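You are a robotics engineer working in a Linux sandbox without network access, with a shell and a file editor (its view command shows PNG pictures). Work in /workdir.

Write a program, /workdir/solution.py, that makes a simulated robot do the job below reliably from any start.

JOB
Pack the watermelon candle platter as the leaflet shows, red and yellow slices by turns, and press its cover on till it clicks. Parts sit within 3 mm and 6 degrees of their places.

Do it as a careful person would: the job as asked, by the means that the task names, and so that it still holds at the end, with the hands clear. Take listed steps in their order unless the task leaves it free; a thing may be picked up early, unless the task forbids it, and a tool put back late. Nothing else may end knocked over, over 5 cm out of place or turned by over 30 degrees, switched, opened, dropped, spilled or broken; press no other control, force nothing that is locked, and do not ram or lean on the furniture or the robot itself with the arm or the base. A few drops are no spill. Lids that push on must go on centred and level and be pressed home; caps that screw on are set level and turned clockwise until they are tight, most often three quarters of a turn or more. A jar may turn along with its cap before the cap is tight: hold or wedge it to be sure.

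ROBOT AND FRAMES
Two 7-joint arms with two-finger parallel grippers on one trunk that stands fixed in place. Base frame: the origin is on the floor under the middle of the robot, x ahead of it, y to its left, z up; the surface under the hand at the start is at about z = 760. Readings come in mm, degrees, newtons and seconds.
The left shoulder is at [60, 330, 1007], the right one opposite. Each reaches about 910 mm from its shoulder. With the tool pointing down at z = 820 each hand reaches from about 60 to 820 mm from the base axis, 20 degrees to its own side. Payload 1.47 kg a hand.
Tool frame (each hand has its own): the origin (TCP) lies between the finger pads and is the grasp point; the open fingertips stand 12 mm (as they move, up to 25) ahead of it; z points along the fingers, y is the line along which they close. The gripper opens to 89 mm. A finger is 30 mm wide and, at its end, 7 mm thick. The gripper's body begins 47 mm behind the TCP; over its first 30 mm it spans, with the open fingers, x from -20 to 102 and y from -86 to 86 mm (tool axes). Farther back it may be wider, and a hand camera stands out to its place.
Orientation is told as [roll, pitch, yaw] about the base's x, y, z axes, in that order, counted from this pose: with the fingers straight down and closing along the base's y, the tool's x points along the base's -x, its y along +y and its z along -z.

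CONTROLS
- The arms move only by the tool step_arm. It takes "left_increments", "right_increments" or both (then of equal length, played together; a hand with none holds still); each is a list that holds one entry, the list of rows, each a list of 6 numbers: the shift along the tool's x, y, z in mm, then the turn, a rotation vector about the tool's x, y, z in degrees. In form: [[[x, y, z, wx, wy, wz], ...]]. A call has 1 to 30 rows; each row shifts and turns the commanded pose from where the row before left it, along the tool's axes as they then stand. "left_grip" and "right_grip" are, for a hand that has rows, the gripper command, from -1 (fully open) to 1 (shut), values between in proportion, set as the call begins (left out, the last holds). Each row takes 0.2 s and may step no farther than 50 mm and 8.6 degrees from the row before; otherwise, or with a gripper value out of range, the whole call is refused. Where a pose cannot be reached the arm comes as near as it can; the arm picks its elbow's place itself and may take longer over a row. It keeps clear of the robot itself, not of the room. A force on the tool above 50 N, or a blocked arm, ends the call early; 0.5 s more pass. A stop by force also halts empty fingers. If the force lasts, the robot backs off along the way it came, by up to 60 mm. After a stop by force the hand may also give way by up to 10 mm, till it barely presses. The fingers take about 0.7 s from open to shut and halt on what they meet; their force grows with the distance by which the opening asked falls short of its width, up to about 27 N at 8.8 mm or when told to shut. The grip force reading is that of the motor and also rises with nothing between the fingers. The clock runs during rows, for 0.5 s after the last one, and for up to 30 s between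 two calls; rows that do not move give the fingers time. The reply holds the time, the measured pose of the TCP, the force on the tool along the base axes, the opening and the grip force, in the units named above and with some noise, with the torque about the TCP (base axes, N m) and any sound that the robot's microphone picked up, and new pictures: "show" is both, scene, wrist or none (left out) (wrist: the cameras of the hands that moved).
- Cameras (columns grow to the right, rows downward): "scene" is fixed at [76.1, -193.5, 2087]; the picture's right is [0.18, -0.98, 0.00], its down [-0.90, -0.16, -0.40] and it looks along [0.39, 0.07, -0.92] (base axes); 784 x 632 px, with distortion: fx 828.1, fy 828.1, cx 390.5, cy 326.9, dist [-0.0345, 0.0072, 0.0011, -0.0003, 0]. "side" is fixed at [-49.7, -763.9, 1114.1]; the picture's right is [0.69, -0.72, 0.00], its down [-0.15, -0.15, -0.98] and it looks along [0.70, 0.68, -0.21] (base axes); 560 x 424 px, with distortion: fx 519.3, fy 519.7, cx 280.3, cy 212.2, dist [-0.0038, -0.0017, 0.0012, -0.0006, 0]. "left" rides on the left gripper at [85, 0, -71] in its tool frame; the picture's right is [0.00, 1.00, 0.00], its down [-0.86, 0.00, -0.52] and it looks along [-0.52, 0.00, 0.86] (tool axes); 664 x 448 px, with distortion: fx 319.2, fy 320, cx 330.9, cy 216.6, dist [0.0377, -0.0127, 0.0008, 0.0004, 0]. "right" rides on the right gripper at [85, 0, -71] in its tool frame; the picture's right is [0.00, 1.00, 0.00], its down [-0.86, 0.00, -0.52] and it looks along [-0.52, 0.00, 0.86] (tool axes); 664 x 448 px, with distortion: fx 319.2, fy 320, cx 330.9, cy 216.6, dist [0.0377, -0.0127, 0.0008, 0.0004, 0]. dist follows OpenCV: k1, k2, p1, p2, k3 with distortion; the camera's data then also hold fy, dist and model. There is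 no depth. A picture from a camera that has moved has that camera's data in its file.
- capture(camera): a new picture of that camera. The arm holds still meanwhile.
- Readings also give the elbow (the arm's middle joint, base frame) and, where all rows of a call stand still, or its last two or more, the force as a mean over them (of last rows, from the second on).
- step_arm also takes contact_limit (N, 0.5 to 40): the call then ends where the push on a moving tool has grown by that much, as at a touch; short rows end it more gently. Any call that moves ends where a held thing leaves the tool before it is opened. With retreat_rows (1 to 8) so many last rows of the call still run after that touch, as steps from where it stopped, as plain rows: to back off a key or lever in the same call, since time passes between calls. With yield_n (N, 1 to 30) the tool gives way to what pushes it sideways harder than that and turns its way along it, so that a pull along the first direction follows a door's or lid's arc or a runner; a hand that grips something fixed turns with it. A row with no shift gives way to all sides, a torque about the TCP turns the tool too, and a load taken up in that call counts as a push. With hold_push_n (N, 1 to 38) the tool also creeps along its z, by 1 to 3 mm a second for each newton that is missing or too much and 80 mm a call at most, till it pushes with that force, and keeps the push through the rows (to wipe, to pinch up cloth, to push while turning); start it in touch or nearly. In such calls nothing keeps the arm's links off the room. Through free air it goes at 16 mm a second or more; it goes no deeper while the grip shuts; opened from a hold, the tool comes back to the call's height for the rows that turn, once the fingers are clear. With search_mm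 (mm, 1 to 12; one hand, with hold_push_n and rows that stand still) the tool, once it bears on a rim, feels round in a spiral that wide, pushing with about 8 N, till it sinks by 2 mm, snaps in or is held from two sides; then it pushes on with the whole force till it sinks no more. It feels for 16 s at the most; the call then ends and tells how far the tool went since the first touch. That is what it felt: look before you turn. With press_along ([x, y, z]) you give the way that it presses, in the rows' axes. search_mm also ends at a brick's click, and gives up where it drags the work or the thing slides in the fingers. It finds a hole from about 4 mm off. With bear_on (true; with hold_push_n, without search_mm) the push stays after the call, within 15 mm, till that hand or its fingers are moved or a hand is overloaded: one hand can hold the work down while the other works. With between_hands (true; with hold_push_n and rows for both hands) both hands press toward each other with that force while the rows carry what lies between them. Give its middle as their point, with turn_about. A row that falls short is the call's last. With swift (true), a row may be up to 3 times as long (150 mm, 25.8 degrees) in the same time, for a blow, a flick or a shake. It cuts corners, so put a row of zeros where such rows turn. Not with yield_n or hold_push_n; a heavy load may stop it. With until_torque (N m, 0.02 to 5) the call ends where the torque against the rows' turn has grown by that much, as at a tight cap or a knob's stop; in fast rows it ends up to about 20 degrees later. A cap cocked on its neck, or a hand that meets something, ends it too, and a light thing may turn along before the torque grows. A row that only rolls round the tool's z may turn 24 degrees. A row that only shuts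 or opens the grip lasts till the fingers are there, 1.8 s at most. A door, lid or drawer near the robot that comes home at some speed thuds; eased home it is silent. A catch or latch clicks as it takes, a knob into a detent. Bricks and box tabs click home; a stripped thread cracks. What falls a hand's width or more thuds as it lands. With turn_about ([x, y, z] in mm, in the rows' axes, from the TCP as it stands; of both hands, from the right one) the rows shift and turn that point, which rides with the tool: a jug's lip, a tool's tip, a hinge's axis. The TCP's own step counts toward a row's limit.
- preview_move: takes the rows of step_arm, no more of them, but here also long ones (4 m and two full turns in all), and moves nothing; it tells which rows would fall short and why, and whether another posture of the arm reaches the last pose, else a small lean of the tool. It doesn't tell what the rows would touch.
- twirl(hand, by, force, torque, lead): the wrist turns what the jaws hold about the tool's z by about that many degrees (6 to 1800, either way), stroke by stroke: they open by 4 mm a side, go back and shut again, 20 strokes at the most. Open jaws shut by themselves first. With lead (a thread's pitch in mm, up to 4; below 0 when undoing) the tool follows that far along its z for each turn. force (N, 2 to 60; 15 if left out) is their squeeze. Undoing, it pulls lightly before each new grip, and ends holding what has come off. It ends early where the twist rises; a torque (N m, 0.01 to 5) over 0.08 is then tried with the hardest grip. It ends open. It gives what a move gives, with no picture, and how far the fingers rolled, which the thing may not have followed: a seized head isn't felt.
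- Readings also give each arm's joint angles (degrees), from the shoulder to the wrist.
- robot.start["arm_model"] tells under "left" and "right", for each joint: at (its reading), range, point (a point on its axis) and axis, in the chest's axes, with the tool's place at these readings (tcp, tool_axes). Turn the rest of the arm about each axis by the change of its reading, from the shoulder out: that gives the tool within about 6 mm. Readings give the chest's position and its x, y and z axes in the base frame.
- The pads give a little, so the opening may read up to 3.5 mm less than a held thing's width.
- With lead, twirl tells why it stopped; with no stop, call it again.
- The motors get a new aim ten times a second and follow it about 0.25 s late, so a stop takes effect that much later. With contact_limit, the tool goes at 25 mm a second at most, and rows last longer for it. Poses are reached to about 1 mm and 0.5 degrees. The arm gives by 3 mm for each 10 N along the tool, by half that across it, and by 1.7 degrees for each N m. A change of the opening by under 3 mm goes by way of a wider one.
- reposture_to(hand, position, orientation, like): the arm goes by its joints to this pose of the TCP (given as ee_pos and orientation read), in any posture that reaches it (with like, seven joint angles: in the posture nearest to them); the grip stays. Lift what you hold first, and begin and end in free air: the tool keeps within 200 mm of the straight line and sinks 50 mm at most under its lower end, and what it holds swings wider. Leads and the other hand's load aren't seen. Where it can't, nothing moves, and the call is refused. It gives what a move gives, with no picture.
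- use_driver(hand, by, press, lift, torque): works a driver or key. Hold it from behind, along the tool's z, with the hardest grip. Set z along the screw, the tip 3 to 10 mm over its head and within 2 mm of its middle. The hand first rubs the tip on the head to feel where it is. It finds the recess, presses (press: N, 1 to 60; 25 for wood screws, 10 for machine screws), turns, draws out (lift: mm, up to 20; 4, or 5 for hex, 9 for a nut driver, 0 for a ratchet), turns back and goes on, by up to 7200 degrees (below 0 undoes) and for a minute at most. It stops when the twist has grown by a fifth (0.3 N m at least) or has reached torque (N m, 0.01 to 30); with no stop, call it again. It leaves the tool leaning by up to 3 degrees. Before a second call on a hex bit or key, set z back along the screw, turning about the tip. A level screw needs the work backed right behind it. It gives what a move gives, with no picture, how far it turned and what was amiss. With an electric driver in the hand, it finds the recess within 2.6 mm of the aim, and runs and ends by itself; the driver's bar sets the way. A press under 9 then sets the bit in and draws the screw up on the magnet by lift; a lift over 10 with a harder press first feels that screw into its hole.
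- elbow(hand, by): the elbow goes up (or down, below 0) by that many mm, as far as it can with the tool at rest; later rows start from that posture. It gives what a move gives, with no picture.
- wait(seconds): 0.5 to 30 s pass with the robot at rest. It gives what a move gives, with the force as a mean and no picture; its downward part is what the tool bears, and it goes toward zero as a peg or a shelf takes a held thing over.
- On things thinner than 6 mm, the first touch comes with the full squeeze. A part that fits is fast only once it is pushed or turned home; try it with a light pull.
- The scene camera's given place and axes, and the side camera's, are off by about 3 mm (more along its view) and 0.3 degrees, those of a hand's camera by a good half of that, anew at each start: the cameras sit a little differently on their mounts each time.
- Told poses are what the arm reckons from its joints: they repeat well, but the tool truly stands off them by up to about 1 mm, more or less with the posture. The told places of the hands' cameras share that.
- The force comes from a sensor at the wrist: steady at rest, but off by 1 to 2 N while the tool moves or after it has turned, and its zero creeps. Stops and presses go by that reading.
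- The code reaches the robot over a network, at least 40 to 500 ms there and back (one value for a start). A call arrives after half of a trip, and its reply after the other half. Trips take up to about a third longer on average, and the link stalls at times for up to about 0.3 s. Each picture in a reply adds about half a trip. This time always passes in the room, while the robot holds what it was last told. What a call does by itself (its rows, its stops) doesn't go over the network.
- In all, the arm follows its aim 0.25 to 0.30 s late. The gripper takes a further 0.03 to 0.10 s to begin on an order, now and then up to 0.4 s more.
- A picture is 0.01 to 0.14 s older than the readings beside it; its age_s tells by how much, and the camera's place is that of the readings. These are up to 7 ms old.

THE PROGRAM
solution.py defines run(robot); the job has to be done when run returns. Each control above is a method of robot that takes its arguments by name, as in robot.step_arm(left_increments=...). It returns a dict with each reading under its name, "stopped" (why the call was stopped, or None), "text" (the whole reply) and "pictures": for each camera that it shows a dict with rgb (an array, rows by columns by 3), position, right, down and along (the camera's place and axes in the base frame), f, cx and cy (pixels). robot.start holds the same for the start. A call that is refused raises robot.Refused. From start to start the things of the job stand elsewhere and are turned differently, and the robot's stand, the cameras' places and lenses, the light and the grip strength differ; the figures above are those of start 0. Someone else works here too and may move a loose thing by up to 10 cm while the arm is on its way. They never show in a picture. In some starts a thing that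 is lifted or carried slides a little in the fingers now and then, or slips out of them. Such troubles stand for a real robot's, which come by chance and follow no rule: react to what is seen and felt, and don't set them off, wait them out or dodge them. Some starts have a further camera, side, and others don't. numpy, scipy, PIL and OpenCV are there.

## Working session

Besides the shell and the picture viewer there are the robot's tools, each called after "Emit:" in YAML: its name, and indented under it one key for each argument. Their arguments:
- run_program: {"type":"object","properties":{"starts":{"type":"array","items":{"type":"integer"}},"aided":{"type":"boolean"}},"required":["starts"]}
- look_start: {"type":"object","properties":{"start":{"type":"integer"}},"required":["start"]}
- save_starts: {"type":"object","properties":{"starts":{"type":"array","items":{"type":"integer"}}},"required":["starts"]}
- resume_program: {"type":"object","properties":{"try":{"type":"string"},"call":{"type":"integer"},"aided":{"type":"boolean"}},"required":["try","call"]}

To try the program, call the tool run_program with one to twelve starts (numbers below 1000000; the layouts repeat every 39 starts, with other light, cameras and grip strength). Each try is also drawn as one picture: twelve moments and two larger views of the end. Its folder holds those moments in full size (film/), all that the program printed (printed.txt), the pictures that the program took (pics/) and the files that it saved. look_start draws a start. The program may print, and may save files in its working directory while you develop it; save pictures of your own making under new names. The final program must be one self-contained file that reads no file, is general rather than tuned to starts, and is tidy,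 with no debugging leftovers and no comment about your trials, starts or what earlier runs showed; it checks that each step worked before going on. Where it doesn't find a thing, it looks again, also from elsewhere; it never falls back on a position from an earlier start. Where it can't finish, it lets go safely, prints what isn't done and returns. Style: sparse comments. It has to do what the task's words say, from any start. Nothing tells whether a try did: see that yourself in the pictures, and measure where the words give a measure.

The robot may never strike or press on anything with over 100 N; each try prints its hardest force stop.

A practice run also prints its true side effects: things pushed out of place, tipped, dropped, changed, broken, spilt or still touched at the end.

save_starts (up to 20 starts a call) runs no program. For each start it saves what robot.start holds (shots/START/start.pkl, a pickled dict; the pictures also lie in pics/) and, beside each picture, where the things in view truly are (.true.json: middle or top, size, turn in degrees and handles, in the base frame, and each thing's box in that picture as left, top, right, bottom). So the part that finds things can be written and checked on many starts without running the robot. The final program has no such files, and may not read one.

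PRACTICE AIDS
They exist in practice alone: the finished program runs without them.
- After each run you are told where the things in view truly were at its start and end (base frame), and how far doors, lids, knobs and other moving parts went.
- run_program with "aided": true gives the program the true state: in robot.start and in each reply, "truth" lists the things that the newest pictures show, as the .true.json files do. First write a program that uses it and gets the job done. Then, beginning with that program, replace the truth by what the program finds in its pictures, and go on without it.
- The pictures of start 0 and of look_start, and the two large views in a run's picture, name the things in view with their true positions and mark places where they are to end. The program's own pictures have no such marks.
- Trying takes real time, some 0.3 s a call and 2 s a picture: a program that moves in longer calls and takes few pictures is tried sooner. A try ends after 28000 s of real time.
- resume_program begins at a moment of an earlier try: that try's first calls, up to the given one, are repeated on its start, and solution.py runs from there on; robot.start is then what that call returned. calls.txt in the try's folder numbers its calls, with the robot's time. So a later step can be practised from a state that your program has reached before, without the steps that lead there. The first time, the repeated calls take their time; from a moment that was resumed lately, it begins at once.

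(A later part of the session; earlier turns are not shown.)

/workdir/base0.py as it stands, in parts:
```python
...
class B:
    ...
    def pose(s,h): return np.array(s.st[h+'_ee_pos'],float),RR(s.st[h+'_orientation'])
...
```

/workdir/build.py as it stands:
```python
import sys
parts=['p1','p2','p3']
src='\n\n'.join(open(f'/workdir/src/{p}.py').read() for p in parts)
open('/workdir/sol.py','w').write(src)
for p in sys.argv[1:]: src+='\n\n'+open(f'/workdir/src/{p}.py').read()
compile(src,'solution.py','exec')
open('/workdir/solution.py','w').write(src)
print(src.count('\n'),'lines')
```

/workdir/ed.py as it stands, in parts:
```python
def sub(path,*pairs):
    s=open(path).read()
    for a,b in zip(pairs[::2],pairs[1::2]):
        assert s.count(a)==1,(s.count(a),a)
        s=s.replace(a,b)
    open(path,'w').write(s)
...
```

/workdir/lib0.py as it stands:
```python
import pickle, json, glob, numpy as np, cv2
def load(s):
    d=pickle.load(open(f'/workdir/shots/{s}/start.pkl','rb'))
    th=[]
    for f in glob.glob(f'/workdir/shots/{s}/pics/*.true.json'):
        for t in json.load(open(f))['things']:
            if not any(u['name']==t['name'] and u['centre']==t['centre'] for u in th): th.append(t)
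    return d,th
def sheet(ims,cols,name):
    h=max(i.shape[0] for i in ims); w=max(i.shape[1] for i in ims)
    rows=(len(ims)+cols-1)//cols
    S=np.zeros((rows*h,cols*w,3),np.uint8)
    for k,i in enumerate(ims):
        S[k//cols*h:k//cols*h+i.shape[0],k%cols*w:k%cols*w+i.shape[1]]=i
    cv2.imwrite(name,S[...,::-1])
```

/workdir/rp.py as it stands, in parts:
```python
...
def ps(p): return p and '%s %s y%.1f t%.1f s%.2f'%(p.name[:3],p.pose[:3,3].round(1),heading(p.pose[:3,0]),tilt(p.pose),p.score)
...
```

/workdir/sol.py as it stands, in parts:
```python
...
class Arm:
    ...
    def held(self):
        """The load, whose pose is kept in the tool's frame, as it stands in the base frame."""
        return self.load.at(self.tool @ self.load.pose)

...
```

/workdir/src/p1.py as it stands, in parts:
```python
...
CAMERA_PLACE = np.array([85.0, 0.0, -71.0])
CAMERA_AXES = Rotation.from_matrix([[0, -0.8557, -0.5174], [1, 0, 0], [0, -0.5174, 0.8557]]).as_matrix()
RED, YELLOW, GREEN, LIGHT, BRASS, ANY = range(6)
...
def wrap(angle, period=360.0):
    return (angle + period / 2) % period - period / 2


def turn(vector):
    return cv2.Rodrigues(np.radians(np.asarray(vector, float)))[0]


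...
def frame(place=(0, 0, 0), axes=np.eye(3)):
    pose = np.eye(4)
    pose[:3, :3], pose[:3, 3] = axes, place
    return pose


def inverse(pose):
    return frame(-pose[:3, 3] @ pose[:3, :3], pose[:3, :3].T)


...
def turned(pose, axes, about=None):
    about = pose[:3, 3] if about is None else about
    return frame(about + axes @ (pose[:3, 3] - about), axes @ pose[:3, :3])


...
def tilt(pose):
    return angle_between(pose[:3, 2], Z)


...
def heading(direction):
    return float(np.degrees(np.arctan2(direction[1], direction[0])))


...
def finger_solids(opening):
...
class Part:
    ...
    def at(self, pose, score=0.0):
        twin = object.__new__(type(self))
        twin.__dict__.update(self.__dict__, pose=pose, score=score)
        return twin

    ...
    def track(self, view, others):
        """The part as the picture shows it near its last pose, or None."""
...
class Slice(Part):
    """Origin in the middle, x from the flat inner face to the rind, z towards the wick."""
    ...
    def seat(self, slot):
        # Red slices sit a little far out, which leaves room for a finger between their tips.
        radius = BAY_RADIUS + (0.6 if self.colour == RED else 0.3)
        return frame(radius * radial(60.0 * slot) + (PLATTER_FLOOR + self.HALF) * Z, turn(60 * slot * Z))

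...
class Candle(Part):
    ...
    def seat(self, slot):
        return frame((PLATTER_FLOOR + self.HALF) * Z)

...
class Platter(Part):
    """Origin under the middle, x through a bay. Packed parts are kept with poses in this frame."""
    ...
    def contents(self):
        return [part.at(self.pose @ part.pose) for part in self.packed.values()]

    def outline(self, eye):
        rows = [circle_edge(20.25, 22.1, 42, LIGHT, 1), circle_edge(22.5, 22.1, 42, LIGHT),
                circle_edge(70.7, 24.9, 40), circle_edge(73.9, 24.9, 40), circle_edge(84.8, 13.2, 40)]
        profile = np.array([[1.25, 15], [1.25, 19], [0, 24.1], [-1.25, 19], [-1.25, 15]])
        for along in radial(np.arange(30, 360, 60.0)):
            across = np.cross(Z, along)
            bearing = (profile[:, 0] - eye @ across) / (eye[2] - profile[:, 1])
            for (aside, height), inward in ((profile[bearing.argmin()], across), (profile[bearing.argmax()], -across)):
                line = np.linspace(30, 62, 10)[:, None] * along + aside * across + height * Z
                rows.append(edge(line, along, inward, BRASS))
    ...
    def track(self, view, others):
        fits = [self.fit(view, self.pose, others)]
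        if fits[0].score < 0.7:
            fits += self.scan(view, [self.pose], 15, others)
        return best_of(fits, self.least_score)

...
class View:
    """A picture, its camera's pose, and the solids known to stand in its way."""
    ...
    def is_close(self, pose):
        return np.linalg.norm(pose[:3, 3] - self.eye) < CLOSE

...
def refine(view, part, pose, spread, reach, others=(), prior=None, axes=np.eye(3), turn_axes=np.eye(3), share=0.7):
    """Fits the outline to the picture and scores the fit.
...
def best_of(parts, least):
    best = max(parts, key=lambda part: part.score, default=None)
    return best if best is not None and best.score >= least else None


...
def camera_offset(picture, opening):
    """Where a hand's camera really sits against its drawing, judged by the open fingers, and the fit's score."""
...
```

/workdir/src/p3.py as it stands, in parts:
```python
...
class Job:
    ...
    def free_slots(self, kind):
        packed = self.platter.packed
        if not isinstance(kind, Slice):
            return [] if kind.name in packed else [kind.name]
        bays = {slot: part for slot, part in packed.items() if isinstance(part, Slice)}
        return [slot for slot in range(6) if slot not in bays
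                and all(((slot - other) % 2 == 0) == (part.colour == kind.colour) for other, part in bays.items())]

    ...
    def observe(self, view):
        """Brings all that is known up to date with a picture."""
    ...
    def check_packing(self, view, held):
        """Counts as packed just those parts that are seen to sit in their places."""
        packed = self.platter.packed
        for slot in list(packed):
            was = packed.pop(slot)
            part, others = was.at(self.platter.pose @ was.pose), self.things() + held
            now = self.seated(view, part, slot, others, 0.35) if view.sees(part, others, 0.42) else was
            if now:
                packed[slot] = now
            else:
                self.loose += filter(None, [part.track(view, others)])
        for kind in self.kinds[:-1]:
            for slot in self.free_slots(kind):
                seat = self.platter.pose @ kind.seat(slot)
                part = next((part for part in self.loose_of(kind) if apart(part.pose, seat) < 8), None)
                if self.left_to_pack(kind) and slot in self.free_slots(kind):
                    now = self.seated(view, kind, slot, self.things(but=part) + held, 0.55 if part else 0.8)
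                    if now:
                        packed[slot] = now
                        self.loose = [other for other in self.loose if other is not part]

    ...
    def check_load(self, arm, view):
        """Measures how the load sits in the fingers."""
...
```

```bash
cd /workdir && export OMP_NUM_THREADS=1 OPENBLAS_NUM_THREADS=1 && python3 build.py dev && cat runs/017_start907/printed.txt && ls runs/017_start907/pics | grep -v json | tr '\n' ' ' | cut -c1-2500; (time python3 tp.py 'range(39)') 2>&1 | tail -45 | cut -c1-160
```

```text
1599 lines
Setback: the yellow slice did not go into its place
Setback: the yellow slice did not go into its place
Setback: the platter is not packed as it was
Setback: the platter is not packed as it was
Setback: the platter is not packed as it was
Setback: the red slice did not go into its place
Setback: the red slice slipped out of the fingers
Setback: the white candle has shifted too far in the fingers
The platter is packed and its cover has clicked on.
000_left.png 000_right.png 000_scene.png 000_side.png 006_scene.png 009_left.png 010_left.png 018_left.png 022_left.png 027_left.png 032_right.png 033_right.png 041_right.png 045_right.png 050_right.png 052_right.png 054_right.png 061_right.png 065_right.png 070_right.png 072_right.png 075_right.png 076_right.png 083_right.png 087_right.png 092_right.png 094_right.png 096_right.png 103_right.png 106_right.png 111_right.png 116_left.png 117_left.png 124_left.png 128_left.png 130_left.png 132_left.png 135_left.png 137_left.png 140_left.png 142_left.png 149_left.png 152_scene.png 154_right.png 155_right.png 161_right.png 165_right.png 167_right.png 169_right.png 172_right.png 174_right.png 176_right.png 179_right.png 185_right.png 189_scene.png 191_right.png 192_right.png 198_right.png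 202_right.png 204_right.png 211_right.png 214_scene.png 216_right.png 218_right.png 219_right.png 225_right.png 229_right.png 231_right.png 238_right.png 241_scene.png 243_right.png 244_right.png 246_right.png 248_right.png 249_right.png 256_right.png 262_right.png 265_scene.png 267_right.png 268_right.png 274_right.png 277_right.png 279_right.png 282_right.png 284_right.png 286_right.png 288_right.png 290_right.png 297_right.png 300_scene.png 302_right.png 303_right.png 305_right.png 307_right.png 308_right.png 316_right.png 319_scene.png 321_right.png 322_right.png 328_right.png 331_right.png 336_right.png 338_right.png 339_right.png 345_right.png 348_right.png 353_right.png 355_right.png 356_right.png 362_right.png 365_right.png 372_right.png 375_scene.png 377_right.png 378_right.png 383_right.png 389_right.png 391_right.png 393_right.png 399_right.png 402_right.png 406_right.png 408_right.png 409_right.png 416_right.png 419_right.png 424_right.png 
0  rR0:1.2 rR0:1.2 rL15:2.3 yR0:1.1 yL0:1.5 yL30:3.5 wR0:1.0 cR0:1.1 1.0s
1  rL0:1.2 rL0:1.1 rR0:1.0 yL0:1.0 yL0:1.0 yR0:0.9 wR0:1.5 cR0:0.8 0.9s
2  rL0:1.0 rL0:1.0 rL0:1.3 yR0:1.0 yL0:1.0 yL0:1.1 wR0:0.9 cR0:1.0 0.8s
3  rL0:1.2 rL0:1.6 rL0:2.2 yL0:1.1 yL30:3.6 yL0:1.3 wL0:1.2 cR0:2.1 1.9s
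4  rL0:2.2 rL30:4.0 rL30:3.9 yL30:3.9 yL30:4.1 yR30:4.5 wR0:1.1 cR0:1.5 2.4s
5  rL0:0.9 rL0:0.9 rL0:1.1 yL0:1.1 yL0:1.1 yL0:1.0 wR0:1.0 cR0:1.1 1.3s
6  rR0:1.8 rR15:3.3 rR15:3.5 yR0:2.0 yL30:3.8 yL30:4.0 wR0:1.0 cR0:1.2 1.8s
7  rR0:1.0 rR0:1.2 rR0:1.0 yL0:1.0 yL0:1.2 yR0:1.0 wR0:0.9 cR0:0.9 1.0s
8  rL0:1.8 rL0:1.2 rL0:1.1 yR0:1.3 yL0:1.1 yL0:1.1 wR0:1.0 cR0:1.0 0.8s
9  rL0:1.1 rR0:1.3 rR0:1.9 yL0:1.2 yR0:1.4 yR0:1.2 wR0:0.9 cR0:1.0 1.4s
10  rL0:1.0 rR0:1.0 rR0:1.2 yL0:1.1 yR0:0.9 yR0:1.1 wR0:0.9 cR0:0.9 0.9s
11  rR0:1.2 rL0:1.9 rR0:1.6 yL0:1.9 yL0:1.4 yR0:1.4 wR0:1.0 cR0:1.1 1.5s
12  rL0:0.9 rL0:1.1 rL0:1.1 yL0:1.1 yL0:1.2 yL0:1.1 wR0:1.0 cR0:1.1 0.8s
13  rR0:1.0 rL0:1.2 rR0:1.1 yR0:1.0 yL0:1.2 yR0:1.1 wR0:0.9 cR0:0.9 0.9s
14  rL0:1.1 rL0:1.1 rL0:1.3 yL0:1.0 yL0:1.5 yL0:1.3 wR0:1.6 cR0:2.0 0.7s
15  rL0:1.0 rL0:1.1 rL0:1.2 yL0:1.0 yL0:1.0 yL0:1.2 wR0:0.9 cR0:1.0 0.8s
16  rL0:1.0 rL0:1.0 rL0:1.1 yL0:1.1 yL0:1.1 yR0:1.2 wR90:29.8 cR0:1.0 1.1s
17  rL0:1.1 rL0:1.3 rR15:2.4 yL0:1.2 yR0:2.2 yL30:4.4 wR0:1.0 cR0:1.1 2.0s
18  rL0:1.2 rL0:1.1 rL0:1.2 yL0:1.0 yR0:1.1 yL0:1.2 wR0:1.0 cR0:1.1 0.9s
19  rL0:1.0 rL0:1.2 rR0:1.1 yL0:1.1 yR0:1.0 yL0:1.1 wR0:0.9 cR0:0.9 0.9s
20  rL0:1.1 rL0:1.2 rL0:1.3 yL0:1.1 yL0:1.1 yR0:1.2 wR0:0.9 cR0:1.0 1.4s
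21  rL0:0.9 rL0:1.0 rL0:1.3 yL0:0.9 yL0:0.9 yL0:1.1 wR0:0.8 cR0:0.9 0.8s
22  rL0:1.1 rL0:1.1 rR0:1.1 yL0:1.1 yR0:0.9 yL0:1.1 wR0:0.9 cR0:0.9 0.9s
23  rL0:1.7 rR0:2.4 rR0:2.1 yL0:1.2 yR0:1.3 yR30:4.2 wR0:1.0 cR0:1.1 1.3s
24  rL0:1.1 rL0:1.2 rL0:1.3 yL0:1.1 yL0:1.8 yL0:1.2 wL0:1.2 cR25:3.0 1.0s
25  rL0:1.5 rL0:1.2 rL0:2.0 yL0:1.1 yR0:1.3 yL0:1.4 wR0:1.0 cR0:1.1 2.3s
26  rL0:1.0 rL0:1.0 rL0:1.0 yL0:0.9 yL0:1.0 yL0:1.2 wR0:0.9 cR0:0.9 0.8s
27  rL0:1.4 rL0:1.1 rL0:1.2 yL0:1.1 yL0:1.1 yL0:1.8 wL0:1.2 cR0:1.8 0.9s
28  rR0:1.2 rL0:1.5 rR0:1.2 yR0:1.2 yL0:1.3 yR0:1.4 wR0:0.9 cR0:1.0 1.1s
29  rL0:1.1 rL0:1.2 rL15:2.7 yL0:1.1 yL0:1.3 yR0:1.8 wR0:1.6 cR0:2.0 1.1s
30  rL0:2.1 rL30:4.2 rL30:4.0 yR30:3.9 yL30:4.8 yL30:3.9 wR0:1.5 cR0:1.9 2.2s
31  rL0:1.1 rL0:1.2 rL0:1.2 yL0:1.2 yL0:1.0 yL0:1.2 wR0:0.9 cR0:1.0 0.8s
32  rL0:1.1 rL0:1.2 rL0:1.2 yL0:1.0 yL0:1.4 yL0:1.4 wL0:1.2 cR25:3.0 0.9s
33  rR0:1.3 rL0:1.3 rR0:1.2 yL0:1.1 yR0:1.2 yL0:1.3 wR0:0.9 cR0:1.0 1.7s
34  rL0:1.0 rL0:1.0 rL0:1.0 yL0:1.0 yL0:0.9 yL0:1.2 wR0:1.0 cR0:1.0 1.1s
35  rL0:1.2 rL0:1.5 rL0:1.2 yR0:1.0 yL0:1.0 yL0:1.1 wR0:0.9 cR0:1.0 0.9s
36  rL0:1.1 rR0:1.2 rL0:1.2 yL0:1.0 yR0:1.3 yL0:1.2 wR0:0.9 cR0:1.0 0.8s
37  rL0:1.1 rR0:1.5 rL15:2.5 yL0:1.1 yR0:1.3 yL0:1.4 wR90:29.5 cR0:1.1 1.3s
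38  rL0:1.1 rL0:1.8 rL15:2.4 yL0:1.3 yL0:1.8 yR30:4.1 wL0:1.3 cR25:3.1 2.0s

real	0m47.910s
user	0m47.097s
sys	0m0.121s
```

```bash
cd /workdir && cat > mont.py <<'E'
import sys,cv2,numpy as np,glob
d=sys.argv[1]; ns=sys.argv[2].split(','); cols=int(sys.argv[3]) if len(sys.argv)>3 else 3
ims=[]
for n in ns:
    f=glob.glob(f'{d}/pics/{int(n):03d}_*.png')[0]
    im=cv2.resize(cv2.imread(f),(664,448)); cv2.putText(im,n,(8,24),0,0.8,(255,255,255),2); ims.append(im)
while len(ims)%cols: ims.append(ims[0]*0)
cv2.imwrite('v/a.png',np.vstack([np.hstack(ims[i:i+cols]) for i in range(0,len(ims),cols)]))
E
python3 mont.py runs/017_start907 111,124,128,130,135,142; sed -n '124,146p' runs/017_start907/calls.txt | cut -c1-260
```

```text
124 238.4 s capture
125 238.8 s preview_move
126 242.8 s step_arm
127 245.1 s step_arm
128 246.9 s step_arm
129 248.0 s step_arm
130 249.1 s step_arm
131 250.7 s step_arm
132 250.8 s preview_move
133 253.9 s step_arm
134 255.6 s step_arm
135 257.4 s step_arm
136 259.8 s step_arm
137 262.3 s step_arm
138 264.0 s step_arm
139 266.6 s step_arm
140 268.1 s step_arm
141 270.8 s step_arm
142 272.3 s step_arm
143 274.7 s step_arm
144 276.2 s step_arm
145 278.8 s step_arm
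146 280.3 s step_arm
```

View /workdir/v/a.png

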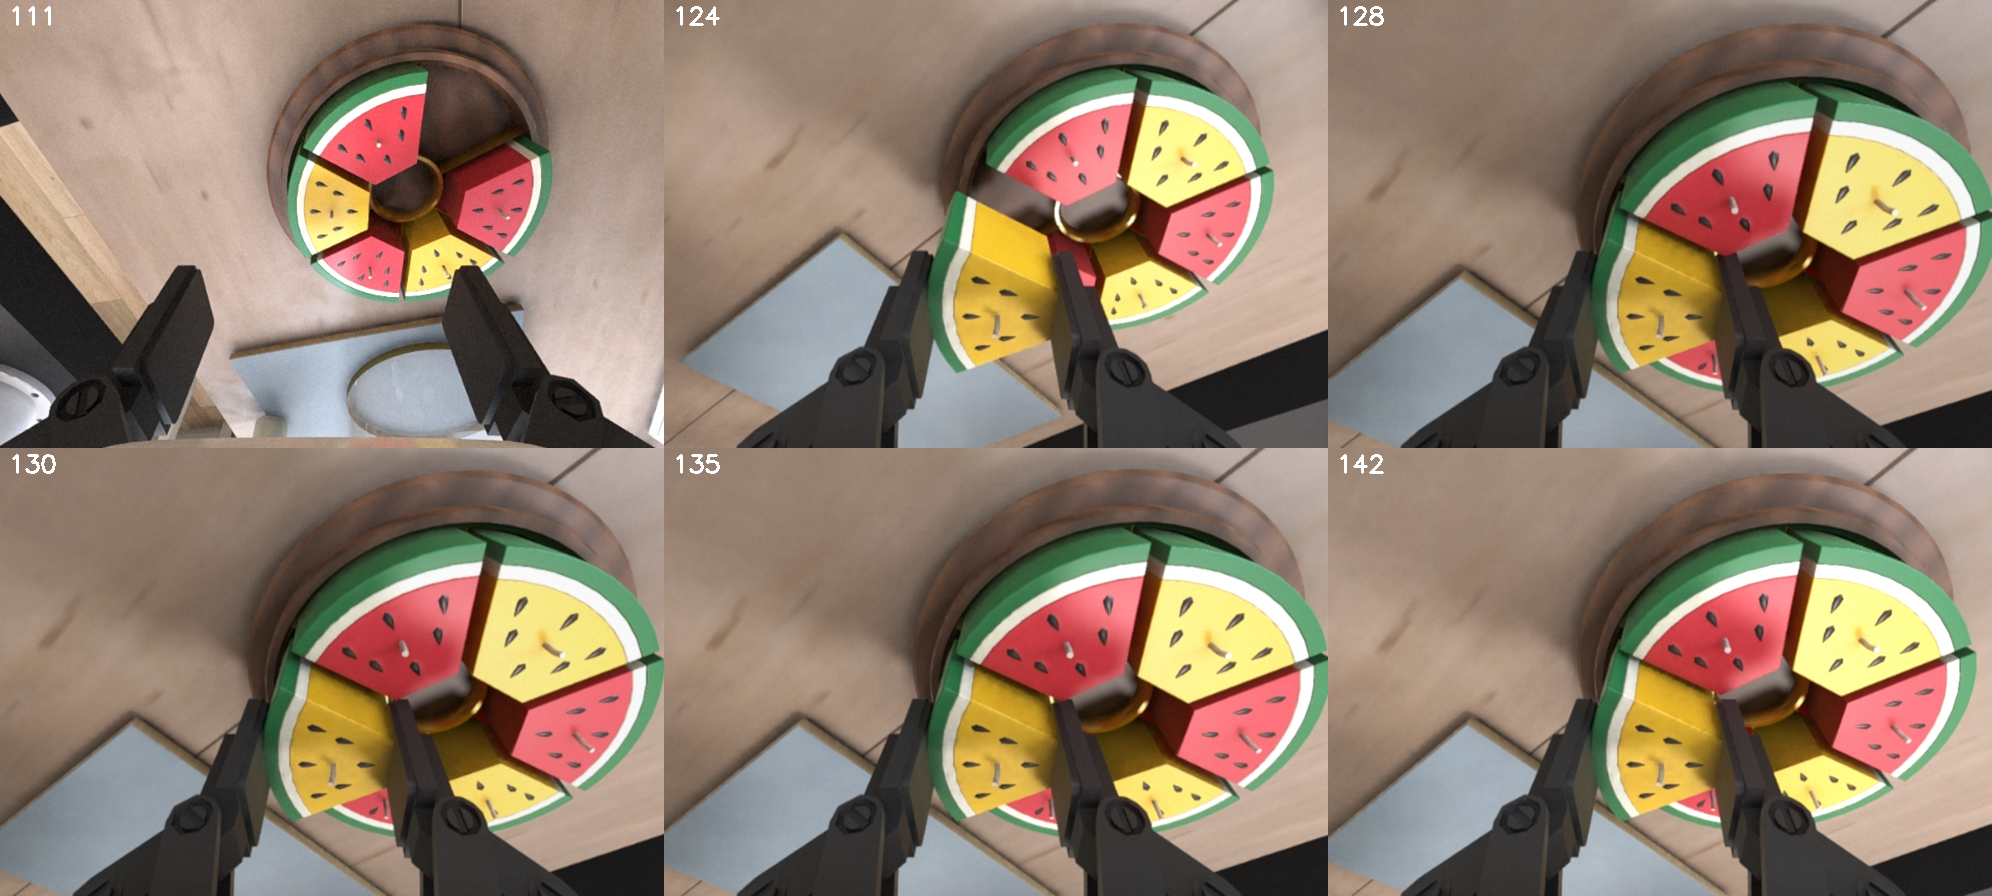

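```bash
cd /workdir && ls runs/017_start907 runs/017_start907/film | tr '\n' ' '; cat runs/017_start907/pics/128_left.json; echo; cat runs/017_start907/pics/006_scene.json; echo; cat rp.py | head -60; grep -m3 truth runs/018_start907/log.txt | cut -c1-600; grep -m1 calib runs/018_start907/log.txt
```

```text
runs/017_start907: calls.txt film film.png pics printed.txt solution.py  runs/017_start907/film: 00_0s.png 01_34s.png 02_75s.png 03_102s.png 04_152s.png 05_217s.png 06_301s.png 07_384s.png 08_494s.png 09_554s.png 10_626s.png 11_724s.png {"position": [624.2, -163.1, 895.1], "right": [-0.6622, -0.7492, -0.0172], "down": [-0.6451, 0.5583, 0.5217], "along": [-0.3812, 0.3565, -0.853], "f": 319.2, "cx": 330.9, "cy": 216.6, "fy": 320.0, "dist": [0.0377, -0.0127, 0.0008, 0.0004, 0], "model": "radial", "age_s": 0.055}
{"position": [189.8, -110.8, 1828.3], "right": [0.064, -0.9979, 0.0], "down": [-0.9604, -0.0616, -0.2719], "along": [0.2713, 0.0174, -0.9623], "f": 786.4, "cx": 390.5, "cy": 326.9, "fy": 786.4, "dist": [-0.0345, 0.0072, 0.0011, -0.0003, 0], "model": "radial", "age_s": 0.104}
import sys,pickle,glob,time
from sol import *
from lib0 import sheet
np.set_printoptions(precision=2,suppress=True,linewidth=170)
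K={k.name:k for k in (Slice(RED),Slice(YELLOW),Candle(),Cover())}
def P(s): return K[s[0]].at(s[1],s[2])
def looks(run): r,s=str(run).split('_');return pickle.load(open('/workdir/runs/%03d_start%s/looks.pkl'%(int(r),s),'rb'))
class A:
    def held(s): return s.load.at(s.tool@s.load.pose)
def state(l):
    pic=dict(l['pic'],rgb=cv2.imdecode(l['png'],1))
    bl=[(inverse(l['tool']),s) for s in finger_solids(l['opening'])] if l['tool'] is not None else []
    v=View(pic,l['pose'],bl);v.raw=pic['rgb']
    j=object.__new__(Job);j.kinds=list(K.values());j.platter=Platter();j.platter.pose=l['platter'];j.platter.packed={k:P(s) for k,s in l['packed'].items()}
    j.loose=[P(s) for s in l['loose']];j.lost_at=None;j.overview=v if l['cam']=='scene' else None
    a=A();a.heard_snap=False;a.tool=l['tool'];a.opening=l['opening'];a.load=l['load'] and P(l['load']);j.arms=[a]
    return j,a,v
def draw(v,parts,f=1.5,crop=None,others=None):
    im=cv2.resize(v.raw,None,fx=f,fy=f,interpolation=cv2.INTER_CUBIC)
    for p in parts:
        if p is None or p.pose is None:continue
        Q=v.edges(p.outline,p.pose,[o for o in (parts if others is None else others) if o is not p and o is not None and o.pose is not None])[0]
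        for u in v.project(Q):cv2.circle(im,tuple((((u+.5)*f-.5)*8).astype(int)),8,(0,255,255),-1,cv2.LINE_AA,3)
        cv2.putText(im,'%.2f'%p.score,tuple((v.project(p.pose[:3,3])*f).astype(int)),0,.5,(0,0,255),2)
    if crop is not None:
        c,r=crop;u=(v.project(c)*f).astype(int);u=np.clip(u,r,np.array(im.shape[1::-1])-r);im=im[u[1]-r:u[1]+r,u[0]-r:u[0]+r]
    return im
def ps(p): return p and '%s %s y%.1f t%.1f s%.2f'%(p.name[:3],p.pose[:3,3].round(1),heading(p.pose[:3,0]),tilt(p.pose),p.score)
if __name__=='__main__':
    Ls=looks(sys.argv[1]);ims=[];f=float(sys.argv[3]) if len(sys.argv)>3 else 1
    for i in eval(sys.argv[2]+','):
        j,a,v=state(Ls[i])
        try:
            if a.load:j.check_load(a,v)
        except Setback as e:print(i,e)
        j.observe(v)
        h=[a.load.at(a.held().pose,a.load.score)] if a.load else []
        ims.append(draw(v,[j.platter]+j.loose+h,f));cv2.putText(ims[-1],str(i),(5,20),0,.7,(255,255,0),2)
    sheet(ims,min(len(ims),int(2000/ims[0].shape[1])),'v/a.png')
   truth round gi [530.0, -140.0, 772.0] y-70.0 t0 | round wh [367.0, -402.0, 796.0] y151.0 t0 | red slic [400.0, 214.0, 782.0] y83.0 t20 | yellow s [321.0, 18.0, 779.0] y-43.0 t13 | red slic [597.0, 51.0, 785.0] y-78.0 t0 | yellow s [486.0, 147.0, 785.0] y93.0 t0 | red slic [481.0, 53.0, 785.0] y-81.0 t0 | yellow s [571.0, 142.0, 785.0] y85.0 t0 | clear pl [535.0, -378.0, 813.0] y-86.0 t0
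   truth round gi [530.0, -140.0, 772.0] y-70.0 t0 | round wh [367.0, -402.0, 796.0] y151.0 t0 | red slic [400.0, 214.0, 782.0] y83.0 t20 | yellow s [321.0, 18.0, 779.0] y-43.0 t13 | red slic [597.0, 51.0, 785.0] y-78.0 t0 | yellow s [486.0, 147.0, 785.0] y93.0 t0 | red slic [481.0, 53.0, 785.0] y-81.0 t0 | yellow s [571.0, 142.0, 785.0] y85.0 t0 | clear pl [535.0, -378.0, 813.0] y-86.0 t0
   truth round gi [530.0, -140.0, 772.0] y-70.0 t0 | round wh [367.0, -402.0, 796.0] y151.0 t0 | red slic [400.0, 214.0, 782.0] y83.0 t20 | yellow s [321.0, 18.0, 779.0] y-43.0 t13 | red slic [597.0, 51.0, 785.0] y-78.0 t0 | yellow s [486.0, 147.0, 785.0] y93.0 t0 | red slic [481.0, 53.0, 785.0] y-81.0 t0 | yellow s [571.0, 142.0, 785.0] y85.0 t0 | clear pl [535.0, -378.0, 813.0] y-86.0 t0
calib [(array([0.3, 1.2, 0.6]), 1.0), (array([ 1.7,  1.2, -4.9]), 0.99)]
```

```bash
cd /workdir && export OMP_NUM_THREADS=1 OPENBLAS_NUM_THREADS=1 && cat > t24.py <<'E'
import json,glob,sys
from rp import *
d='runs/017_start907/pics/'
def pic(f):
    p=json.load(open(f[:-4]+'.json'));p['rgb']=cv2.imread(f)[...,::-1].copy();return p
cal={s:camera_offset(pic(d+'000_%s.png'%s),88.9)[0] for s in('left','right')}
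def view(n,opening=89):
    f=glob.glob(d+'%03d_*.png'%n)[0];p=pic(f);s=f.split('_')[-1][:-4]
    ax=Rotation.from_matrix(np.transpose([p[k] for k in('right','down','along')])).as_matrix()
    tool=frame(p['position'],ax)@inverse(frame(CAMERA_PLACE,CAMERA_AXES))
    v=View(p,tool@frame(CAMERA_PLACE+cal[s],CAMERA_AXES),[(inverse(tool),x) for x in finger_solids(opening)]);v.raw=p['rgb'][...,::-1].copy();v.tool=tool;v.side=s
    return v
if __name__=='__main__':
  P0=frame([530,-140,760],turn(-70*Z))
  for n in eval(sys.argv[1]):
    v=view(n);pl=Platter();pl.pose=P0
    found=[]
    for k in range(6):
        fs=[]
        for c in (RED,YELLOW):
            s=Slice(c);fs.append(refine(v,s,P0@s.seat(k),[9,9,.1,.05,.05,20],4,[s.at(P0@s.seat(j)) for j in range(6) if j!=k],share=.4))
        b=best_of(fs,.6)
        if b: found.append((k,b))
    f=pl.track(v,[b for k,b in found])
    print(n,v.side[0],v.tool[:3,3],ps(f),' | '.join('%d %s %.1f'%(k,(inverse(P0@b.seat(k))@b.pose)[:2,3].round(1),wrap(heading(b.pose[:3,0])+70,60)) for k,b in found))
E
python3 t24.py '[18,22,27,41,45,50,61,65,70,83,87,92,103,106,111,124,128,130,135,161,165,169,198,202,225,229,274,277,328,331,336,345,348,353]'
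```

```text
18 l [516.37 -99.81 861.09] pla [ 530.  -139.9  758.9] y-70.2 t0.0 s0.76 
22 l [514.88 -96.12 823.66] pla [ 529.9 -140.   758.9] y-70.3 t0.0 s0.67 
27 l [515.02 -96.62 877.88] pla [ 530.1 -140.   758.9] y-70.3 t0.0 s0.92 3 [-0.4 -0.9] -0.0
41 r [ 575.32 -148.27  861.8 ] pla [ 529.6 -139.5  759.4] y-70.3 t0.1 s0.76 3 [ 0.1 -0. ] 0.1
45 r [ 575.68 -148.58  824.43] pla [ 529.6 -139.9  759.4] y-70.4 t0.1 s0.65 3 [-0.2  0.2] -0.1
50 r [ 574.93 -148.25  877.7 ] pla [ 529.5 -139.6  759.4] y-70.3 t0.0 s0.91 1 [-0.3 -0.3] -0.2 | 3 [0.1 0.1] -0.1
61 r [ 500.16 -175.3   861.34] pla [ 530.1 -140.8  759.7] y-70.3 t0.0 s0.67 1 [ 0.3 -0.3] 0.2
65 r [ 500.06 -176.35  824.93] pla [ 529.9 -140.8  759.7] y-70.3 t0.1 s0.54 1 [ 0.1 -0.2] 0.1
70 r [ 500.12 -176.26  880.37] pla [ 530.3 -140.8  759.6] y-70.3 t0.0 s0.82 1 [ 0.5 -0.3] 0.2 | 3 [-0.7 -0.5] 0.2 | 5 [0.5 0.2] -0.7
83 r [ 549.02 -192.84  861.62] pla [ 530.3 -140.   759.5] y-70.1 t0.0 s0.66 1 [ 0.1 -0.2] 0.1 | 3 [-0.2 -0.5] 0.1
87 r [ 545.4  -183.89  825.61] pla [ 530.  -140.2  759.7] y-69.2 t0.0 s0.53 1 [-0.1 -0.5] 0.2 | 3 [-0.   0.1] 0.1
92 r [ 545.09 -184.18  879.5 ] pla [ 530.5 -140.   759.6] y-70.1 t0.0 s0.85 0 [-0.2 -0.6] -0.8 | 1 [ 0.3 -0.2] 0.2 | 3 [-0.2 -0.5] 0.1 | 5 [ 0.1 -0. ] -0.8
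103 r [ 476.18 -129.46  862.21] pla [ 529.3 -139.7  759.5] y-72.2 t0.1 s0.59 1 [-0.2 -0.6] -0.4 | 3 [-0.2 -0. ] -0.3
106 r [ 484.04 -131.39  825.4 ] pla [ 529.4 -140.   760. ] y-71.1 t0.0 s0.52 1 [ 0.5 -1.3] -0.5 | 3 [-0.6 -0.2] -0.4
111 r [ 484.83 -131.82  879.55] pla [ 529.4 -139.5  759.6] y-71.1 t0.0 s0.85 0 [-0.9 -1. ] -1.1 | 1 [-0.2 -0.3] -0.3 | 3 [ 0.1 -0.3] -0.3 | 4 [ 0.6 -0.7] -1.2 | 5 [ 0.3 -0.5] -0.4
124 l [567.09 -98.77 860.93] pla [ 530.2 -140.1  759. ] y-70.3 t0.0 s0.50 0 [-0.4 -0.4] -0.9 | 1 [ 0.4 -0.4] -0.2 | 5 [-0.1  0.2] -0.8
128 l [ 561.05 -105.66  824.54] None 0 [-0.3 -0.5] -0.8 | 1 [ 0.4 -0.6] 0.0 | 5 [-0.2  0.4] -0.5
130 l [ 560.6  -105.16  825.81] None 0 [-0.4 -0.3] -0.9 | 1 [ 0.5 -0.5] -0.2 | 5 [-0.5  0.4] -0.5
135 l [ 560.95 -105.51  825.95] None 0 [-0.3 -0.6] -0.8 | 1 [ 0.2 -0.9] 0.1 | 5 [0.  0.2] -0.7
161 r [566.59 -98.67 862.84] pla [ 530.5 -140.8  759.5] y-66.2 t0.0 s0.53 0 [ 0.3 -1.1] -1.3 | 1 [ 0.3 -1.5] -0.4 | 5 [0.5 0.1] -1.4
165 r [ 562.05 -106.4   824.95] None 0 [ 0.1 -1.4] -1.3 | 1 [ 0.1 -1.4] -0.4 | 5 [ 0.7 -0.3] -1.2
169 r [ 561.5  -106.67  827.14] None 0 [ 0.1 -1.7] -1.4 | 1 [-0.  -1.5] -0.4 | 5 [ 0.9 -0.5] -1.5
198 r [566.89 -98.28 861.89] pla [ 530.7 -140.9  759.7] y-70.1 t0.0 s0.52 0 [ 0.5 -1.4] -1.5 | 1 [ 0.6 -2.4] -1.7 | 5 [ 0.7 -0. ] -1.6
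202 r [ 562.66 -107.87  824.75] None 0 [ 0.3 -1.9] -1.5 | 1 [-0.2 -2.8] -0.8 | 5 [ 1.2 -0.5] -1.6
225 r [ 570.38 -102.38  862.05] pla [ 530.6 -141.3  759.6] y-70.2 t0.0 s0.53 0 [ 0.7 -1.6] -1.6 | 1 [ 0.7 -2.8] -2.1 | 5 [0.9 0.1] -1.7
229 r [ 563.28 -107.85  825.36] None 0 [ 0.6 -2. ] -1.7 | 1 [-0.1 -3.1] -1.1 | 5 [ 1.2 -0.3] -1.9
274 r [520.03 -95.43 861.69] pla [ 530.7 -140.8  759.5] y-71.1 t0.0 s0.70 0 [ 0.8 -1.6] -2.0 | 1 [ 0.8 -3.2] -2.3
277 r [520.21 -94.95 825.97] pla [ 530.5 -140.9  759.4] y-71.1 t0.0 s0.54 0 [ 0.6 -1.6] -2.2 | 1 [ 0.7 -3.2] -2.3
328 r [515.4  -95.65 861.75] pla [ 530.8 -140.7  759.4] y-71.0 t0.0 s0.70 0 [ 0.5 -1.3] -2.1 | 1 [ 1. -3.] -2.2
331 r [515.79 -96.46 824.23] pla [ 530.5 -141.   759.5] y-71.0 t0.0 s0.54 0 [ 0.9 -1.8] -2.1 | 1 [ 0.7 -3.5] -2.2
336 r [516.04 -96.61 878.77] pla [ 530.5 -140.7  759.6] y-71.2 t0.0 s0.88 0 [ 0.5 -1.5] -2.1 | 1 [ 0.7 -2.9] -2.1 | 3 [-0.8 -1.6] -1.6 | 4 [-0.2 -0.1] -2.1
345 r [567.5  -99.31 862.18] pla [ 531.  -141.3  759.4] y-66.4 t0.0 s0.55 0 [ 0.9 -1.3] -1.8 | 1 [ 1. -3.] -2.1 | 5 [0.5 0.4] -1.8
348 r [ 561.87 -107.09  825.32] None 0 [ 0.9 -1.8] -2.0 | 1 [ 0.6 -3.1] -1.9 | 5 [ 1. -0.] -1.9
353 r [ 562.1  -106.78  877.83] pla [ 530.9 -141.4  759.7] y-71.5 t0.0 s0.62 0 [ 0.9 -1.5] -1.9 | 1 [ 0.9 -3. ] -2.0 | 2 [-0.1 -2.9] -1.7 | 3 [-1.3 -1.8] -1.6 | 4 [-0.6  0.3] -2.1 | 5 [0.8 0.2] -1.8
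```

```bash
cd /workdir && export OMP_NUM_THREADS=1 OPENBLAS_NUM_THREADS=1 && cat > t25.py <<'E'
from t24 import *
j=object.__new__(Job);j.kinds=list(K.values());j.platter=Platter();j.platter.pose=frame([530,-140,760],turn(-70*Z));j.loose=[];j.lost_at=None;j.overview=None
a=A();a.heard_snap=False;a.load=None;j.arms=[a]
hold={18:0,22:0,41:0,45:0,61:0,65:0,83:1,87:1,103:1,106:1}
for n in (124,128,130,132,135,137,140,142,161,165,167,169,172,174,176,179,198,202,204,225,229,231):hold[n]=1
ns=sorted(int(f.split('/')[-1][:3]) for f in glob.glob(d+'*t.png'))
for n in ns:
    if not 18<=n<=231: continue
    v=view(n,44 if n in hold else 89);a.tool=v.tool
    if n in hold:
        if a.load is None:
            s=j.kinds[hold[n]];best=None
            for h in s.holds[:2]:
                a.load=s.at(inverse(h))
                try: j.check_load(a,v)
                except Setback: continue
                if best is None or a.load.score>best.score: best=a.load
            a.load=best
        else: j.check_load(a,v)
    else: a.load=None
    j.observe(v)
    if j.platter.score and v.is_close(j.platter.pose):
      P0=frame([530,-140,760],turn(-70*Z))
      print(n,v.side[0],ps(j.platter)[4:],' '.join('%d:%.1f'%(k,(inverse(p.seat(k))@p.pose)[1,3]) for k,p in sorted(j.platter.packed.items())), a.load and (a.load.pose[:3,3], round(tilt(a.held().pose),1),round(wrap(heading(a.held().pose[:3,0])+70,60),1)))
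E
python3 t25.py
```

```text
18 l [ 530.  -139.9  758.9] y-70.2 t0.0 s0.94  (array([-0.42, -0.06, 21.52]), 0.8, 0.2)
22 l [ 529.9 -140.   758.9] y-70.3 t0.1 s0.90  (array([-0.11,  0.03, 21.28]), 0.3, -0.5)
27 l [ 530.1 -140.   758.9] y-70.3 t0.0 s0.85 3:0.1 None
32 r [ 529.9 -139.8  760.1] y-70.0 t0.0 s0.73 3:-0.1 None
41 r [ 529.7 -139.5  759.5] y-70.3 t0.1 s0.95 3:0.3 (array([ 0.17, -0.02, 21.59]), 0.3, -0.3)
45 r [ 529.6 -139.8  759.6] y-70.3 t0.1 s0.93 3:0.4 (array([ 0.29, -0.03, 21.51]), 0.1, -0.4)
50 r [ 529.5 -139.5  759.5] y-70.3 t0.0 s0.86 1:-0.6 3:0.2 None
61 r [ 530.1 -140.8  759.7] y-70.4 t0.1 s0.79 1:0.9 3:0.2 (array([-0.02,  0.09, 22.49]), 0.5, -0.2)
65 r [ 529.9 -140.8  759.9] y-70.3 t0.1 s0.78 1:1.0 3:0.2 (array([ 0.22,  0.05, 22.28]), 0.3, -0.2)
70 r [ 530.3 -140.8  759.7] y-70.3 t0.0 s0.78 1:0.9 3:0.2 5:-0.4 None
83 r [ 530.3 -140.1  760.2] y-71.1 t0.1 s0.86 1:0.8 3:0.5 5:-0.4 (array([-0.03,  0.08, 21.67]), 0.4, -0.5)
87 r [ 530.  -140.2  760.2] y-71.1 t0.1 s0.91 1:0.7 3:0.6 5:-0.4 (array([ 0.33,  0.05, 21.37]), 0.3, -0.9)
92 r [ 530.5 -140.1  760.1] y-70.9 t0.0 s0.82 0:-0.2 1:0.6 3:0.6 5:0.3 None
103 r [ 529.6 -139.9  760.4] y-71.1 t0.2 s0.78 0:-0.2 1:0.6 3:0.5 5:0.3 (array([ 0.03, -0.07, 22.04]), 0.4, -1.1)
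106 r [ 529.8 -140.1  760.6] y-71.1 t0.1 s0.75 0:-0.2 1:0.4 3:0.5 5:0.3 (array([-0.04, -0.12, 22.17]), 0.5, -1.2)
111 r [ 529.7 -139.6  760.2] y-71.1 t0.1 s0.78 0:-0.2 1:0.4 3:0.4 4:0.4 5:0.7 None
124 l [ 530.4 -140.1  759.8] y-71.2 t0.1 s0.87 0:0.1 1:0.6 3:0.4 4:0.4 5:0.6 (array([-0.44,  0.06, 21.78]), 0.2, -0.7)
128 l [ 530.1 -140.2  759.5] y-71.4 t0.0 s0.88 0:0.2 1:0.7 3:0.4 4:0.4 5:0.6 (array([-0.15,  0.12, 21.54]), 0.5, -1.3)
130 l [ 530.2 -140.1  759.3] y-71.5 t0.0 s0.89 0:0.2 1:0.8 3:0.4 4:0.4 5:0.7 (array([-0.19,  0.13, 21.59]), 0.3, -1.3)
132 l [ 530.4 -140.1  759.7] y-71.7 t0.1 s0.89 0:0.5 1:0.9 3:0.4 4:0.4 5:0.8 (array([-0.24,  0.12, 21.62]), 0.3, -1.8)
135 l [ 530.2 -140.3  759.6] y-71.9 t0.0 s0.89 0:0.5 1:1.0 3:0.4 4:0.4 5:1.0 (array([-0.28,  0.1 , 21.64]), 0.5, -1.7)
137 l [ 530.5 -140.   759.8] y-72.1 t0.1 s0.89 0:0.6 1:1.0 3:0.4 4:0.4 5:1.1 (array([-0.35,  0.09, 21.69]), 0.1, -1.9)
140 l [ 530.3 -140.   759.7] y-72.2 t0.2 s0.89 0:0.7 1:1.1 3:0.4 4:0.4 5:1.2 (array([-0.32,  0.09, 21.66]), 0.1, -2.4)
142 l [ 530.8 -140.4  759.9] y-72.8 t0.1 s0.90 0:0.9 1:1.2 3:0.4 4:0.4 5:1.5 (array([-0.69,  0.05, 21.93]), 0.1, -2.3)
161 r [ 530.6 -140.7  759.9] y-73.1 t0.1 s0.86 0:1.1 1:1.6 3:0.4 4:0.4 5:1.7 (array([ 0.52,  0.01, 21.77]), 0.5, -2.2)
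165 r [ 530.6 -140.5  760.3] y-73.3 t0.1 s0.87 0:1.1 1:1.6 3:0.4 4:0.4 5:1.8 (array([ 0.89,  0.08, 21.51]), 0.4, -2.8)
167 r [ 530.7 -140.4  760.3] y-73.5 t0.1 s0.87 0:1.3 1:1.7 3:0.4 4:0.4 5:2.0 (array([ 0.91,  0.07, 21.48]), 0.5, -2.9)
169 r [ 530.7 -140.4  760.6] y-73.8 t0.1 s0.88 0:1.4 1:1.9 3:0.4 4:0.4 5:2.2 (array([ 0.92,  0.08, 21.48]), 0.1, -2.8)
172 r [ 530.9 -140.4  760.3] y-73.9 t0.1 s0.86 0:1.3 1:1.9 3:0.4 4:0.4 5:2.3 (array([ 1.01,  0.07, 21.4 ]), 0.2, -2.8)
174 r [ 530.7 -140.6  760.2] y-74.4 t0.2 s0.86 0:1.6 1:1.9 3:0.4 4:0.4 5:2.4 (array([ 0.98,  0.07, 21.44]), 0.6, -3.3)
176 r [ 530.8 -140.7  760.3] y-74.5 t0.1 s0.85 0:1.7 1:1.9 3:0.4 4:0.4 5:2.6 (array([ 0.99,  0.07, 21.42]), 0.2, -3.8)
179 r [ 530.8 -140.8  760.2] y-74.8 t0.2 s0.76 0:2.0 1:2.5 3:0.4 4:0.4 5:2.8 (array([ 1.09,  0.1 , 21.34]), 0.2, -3.9)
185 r [ 529.7 -139.7  759.7] y-71.3 t0.1 s0.75 0:2.0 1:2.5 3:0.6 4:0.4 5:2.8 None
191 r [ 530.1 -139.7  759.7] y-71.1 t0.1 s0.75 0:2.0 1:2.5 3:0.6 4:0.4 5:2.8 None
198 r [ 530.7 -141.   760. ] y-75.0 t0.1 s0.66 0:2.3 1:2.5 3:0.6 4:0.4 5:2.9 (array([-0.35,  0.03, 21.59]), 0.2, -0.8)
202 r [ 530.3 -140.9  760.3] y-75.3 t0.2 s0.83 0:2.6 1:2.4 3:0.6 4:0.4 (array([-0.15,  0.06, 21.44]), 0.5, -4.7)
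204 r [ 531.3 -140.8  760.7] y-75.9 t0.1 s0.80 0:2.5 1:2.5 3:0.6 4:0.4 (array([ 0.02,  0.07, 21.31]), 0.4, -4.3)
216 r [ 531.4 -141.4  760.8] y-71.2 t0.0 s0.64 0:-1.0 1:-1.0 3:0.6 4:0.3 5:-0.1 None
225 r [ 530.9 -141.2  760. ] y-71.6 t0.1 s0.87 0:-0.8 1:-0.5 3:0.6 4:0.3 5:-0.1 (array([-0.27,  0.01, 21.57]), 0.4, -4.3)
229 r [ 530.5 -141.1  760.1] y-71.9 t0.2 s0.84 0:-0.4 1:-0.5 3:0.6 4:0.3 5:0.1 (array([-0.02,  0.02, 21.38]), 0.1, -4.8)
231 r [ 531.4 -141.   760.6] y-72.4 t0.1 s0.84 0:-0.4 1:-0.4 3:0.6 4:0.3 5:0.7 (array([-0.01, -0.02, 21.38]), 0.4, -5.1)
```

```bash
cd /workdir && export OMP_NUM_THREADS=1 OPENBLAS_NUM_THREADS=1 && cat ed.py && cat > e1.py <<'E'
from ed import sub
sub('src/p1.py','''        return [part.at(self.pose @ part.pose) for part in self.packed.values()]

''','''        return [part.at(self.pose @ part.pose) for part in self.packed.values()]

    def square_up(self, slices):
        """Few spokes show in a half-full platter, so the slices just seen in it tell how it is turned."""
        if len(self.packed) >= 3:
            askew = sum(wrap(heading(part.pose[:3, 3]), 60) for part in slices) / (len(slices) + 1)
            self.pose = self.pose @ frame(axes=turn(askew * Z))
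            for part in slices:
                part.pose = frame(axes=turn(-askew * Z)) @ part.pose

''')
sub('src/p3.py','''        packed = self.platter.packed
        for slot in list(packed):
''','''        packed, measured = self.platter.packed, []
        for slot in list(packed):
''','''                packed[slot] = now
            else:
                self.loose += filter(None, [part.track(view, others)])
''','''                packed[slot] = now
                measured += [now] if now is not was and isinstance(now, Slice) else []
            else:
                self.loose += filter(None, [part.track(view, others)])
        self.platter.square_up(measured)
''')
E
python3 e1.py && python3 build.py dev && python3 t25.py | cut -c1-90 | tail -n +9
```

```text
def sub(path,*pairs):
    s=open(path).read()
    for a,b in zip(pairs[::2],pairs[1::2]):
        assert s.count(a)==1,(s.count(a),a)
        s=s.replace(a,b)
    open(path,'w').write(s)
def between(path,a,b,new):
    s=open(path).read();i=s.index(a);j=s.index(b,i+1) if b else len(s)
    open(path,'w').write(s[:i]+new+s[j:])
1609 lines
65 r [ 529.9 -140.8  759.9] y-70.3 t0.1 s0.78 1:1.0 3:0.2 (array([ 0.22,  0.05, 22.28]), 0
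70 r [ 530.3 -140.8  759.7] y-70.3 t0.0 s0.78 1:0.9 3:0.2 5:-0.4 None
83 r [ 530.3 -140.1  760.2] y-70.6 t0.1 s0.86 1:0.4 3:0.0 5:-0.4 (array([-0.03,  0.08, 21.
87 r [ 530.  -140.3  760.2] y-70.4 t0.1 s0.91 1:0.2 3:0.0 5:-0.4 (array([ 0.33,  0.05, 21.
92 r [ 530.5 -140.2  760.1] y-70.3 t0.1 s0.84 0:-0.7 1:0.1 3:0.1 5:-0.2 None
103 r [ 529.6 -139.9  760.4] y-70.5 t0.1 s0.76 0:-0.7 1:0.1 3:-0.0 5:-0.2 (array([ 0.03, -
106 r [ 529.9 -140.2  760.6] y-70.5 t0.1 s0.76 0:-0.7 1:-0.0 3:0.0 5:-0.2 (array([-0.04, -
111 r [ 529.7 -139.6  760.2] y-70.5 t0.1 s0.77 0:-0.7 1:-0.1 3:-0.1 4:-0.1 5:0.2 None
124 l [ 530.4 -140.1  759.7] y-70.6 t0.1 s0.87 0:-0.3 1:0.1 3:-0.1 4:-0.1 5:0.2 (array([-0
128 l [ 530.1 -140.2  759.4] y-70.7 t0.0 s0.88 0:-0.3 1:0.2 3:-0.1 4:-0.1 5:0.1 (array([-0
130 l [ 530.2 -140.1  759.3] y-70.8 t0.0 s0.89 0:-0.3 1:0.3 3:-0.1 4:-0.1 5:0.1 (array([-0
132 l [ 530.4 -140.2  759.6] y-70.9 t0.1 s0.89 0:-0.2 1:0.3 3:-0.1 4:-0.1 5:0.1 (array([-0
135 l [ 530.2 -140.3  759.6] y-70.9 t0.1 s0.89 0:-0.2 1:0.2 3:-0.1 4:-0.1 5:0.1 (array([-0
137 l [ 530.5 -140.   759.7] y-71.0 t0.1 s0.89 0:-0.2 1:0.2 3:-0.1 4:-0.1 5:0.1 (array([-0
140 l [ 530.3 -140.   759.7] y-71.0 t0.2 s0.89 0:-0.2 1:0.2 3:-0.1 4:-0.1 5:0.2 (array([-0
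142 l [ 530.7 -140.4  759.9] y-71.4 t0.1 s0.90 0:-0.2 1:0.1 3:-0.1 4:-0.1 5:0.3 (array([-0
161 r [ 530.6 -140.7  759.9] y-71.4 t0.1 s0.87 0:-0.3 1:0.2 3:-0.1 4:-0.1 5:0.2 (array([ 0
165 r [ 530.5 -140.5  760.2] y-71.4 t0.2 s0.87 0:-0.4 1:0.2 3:-0.1 4:-0.1 5:0.3 (array([ 0
167 r [ 530.6 -140.5  760.3] y-71.5 t0.2 s0.90 0:-0.3 1:0.1 3:-0.1 4:-0.1 5:0.3 (array([ 0
169 r [ 530.6 -140.5  760.5] y-71.5 t0.1 s0.91 0:-0.3 1:0.2 3:-0.1 4:-0.1 5:0.4 (array([ 0
172 r [ 530.9 -140.4  760.3] y-71.6 t0.1 s0.89 0:-0.4 1:0.1 3:-0.1 4:-0.1 5:0.4 (array([ 0
174 r [ 530.7 -140.7  760.2] y-72.0 t0.2 s0.88 0:-0.3 1:-0.0 3:-0.1 4:-0.1 5:0.4 (array([ 
176 r [ 530.8 -140.7  760.3] y-72.0 t0.2 s0.88 0:-0.3 1:-0.1 3:-0.1 4:-0.1 5:0.5 (array([ 
179 r [ 530.8 -140.8  760.1] y-71.9 t0.2 s0.78 0:-0.3 1:0.2 3:-0.1 4:-0.1 5:0.4 (array([ 1
185 r [ 529.8 -139.8  759.7] y-70.7 t0.1 s0.77 0:-0.3 1:0.2 3:0.1 4:-0.1 5:0.4 None
191 r [ 530.2 -139.7  759.7] y-70.6 t0.1 s0.74 0:-0.3 1:0.2 3:0.3 4:-0.1 5:0.4 None
198 r [ 530.7 -140.9  760. ] y-71.9 t0.1 s0.71 0:-0.2 1:-0.0 3:0.3 4:-0.1 5:0.3 (array([-0
202 r [ 530.3 -140.9  760.3] y-72.0 t0.2 s0.86 0:-0.0 1:-0.3 3:0.3 4:-0.1 5:0.5 (array([-0
204 r [ 531.2 -140.8  760.6] y-72.3 t0.1 s0.85 0:-0.3 1:-0.3 3:0.3 4:-0.1 5:0.7 (array([ 0
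211 r [ 530.5 -140.2  760.8] y-70.5 t0.1 s0.83 0:-0.3 1:-0.3 3:0.3 4:0.1 5:0.7 None
216 r [ 531.4 -141.4  760.7] y-71.8 t0.1 s0.77 0:-0.5 1:-0.4 3:0.3 4:0.7 5:0.4 None
225 r [ 530.9 -141.3  760.1] y-72.1 t0.1 s0.87 0:-0.3 1:-0.0 3:0.3 4:0.7 5:0.4 (array([-0.
229 r [ 530.5 -141.2  760.1] y-72.3 t0.2 s0.85 0:-0.1 1:-0.1 3:0.3 4:0.7 5:0.4 (array([-0.
231 r [ 531.4 -141.1  760.6] y-72.6 t0.1 s0.84 0:-0.3 1:-0.3 3:0.3 4:0.7 5:0.7 (array([ 0.
```

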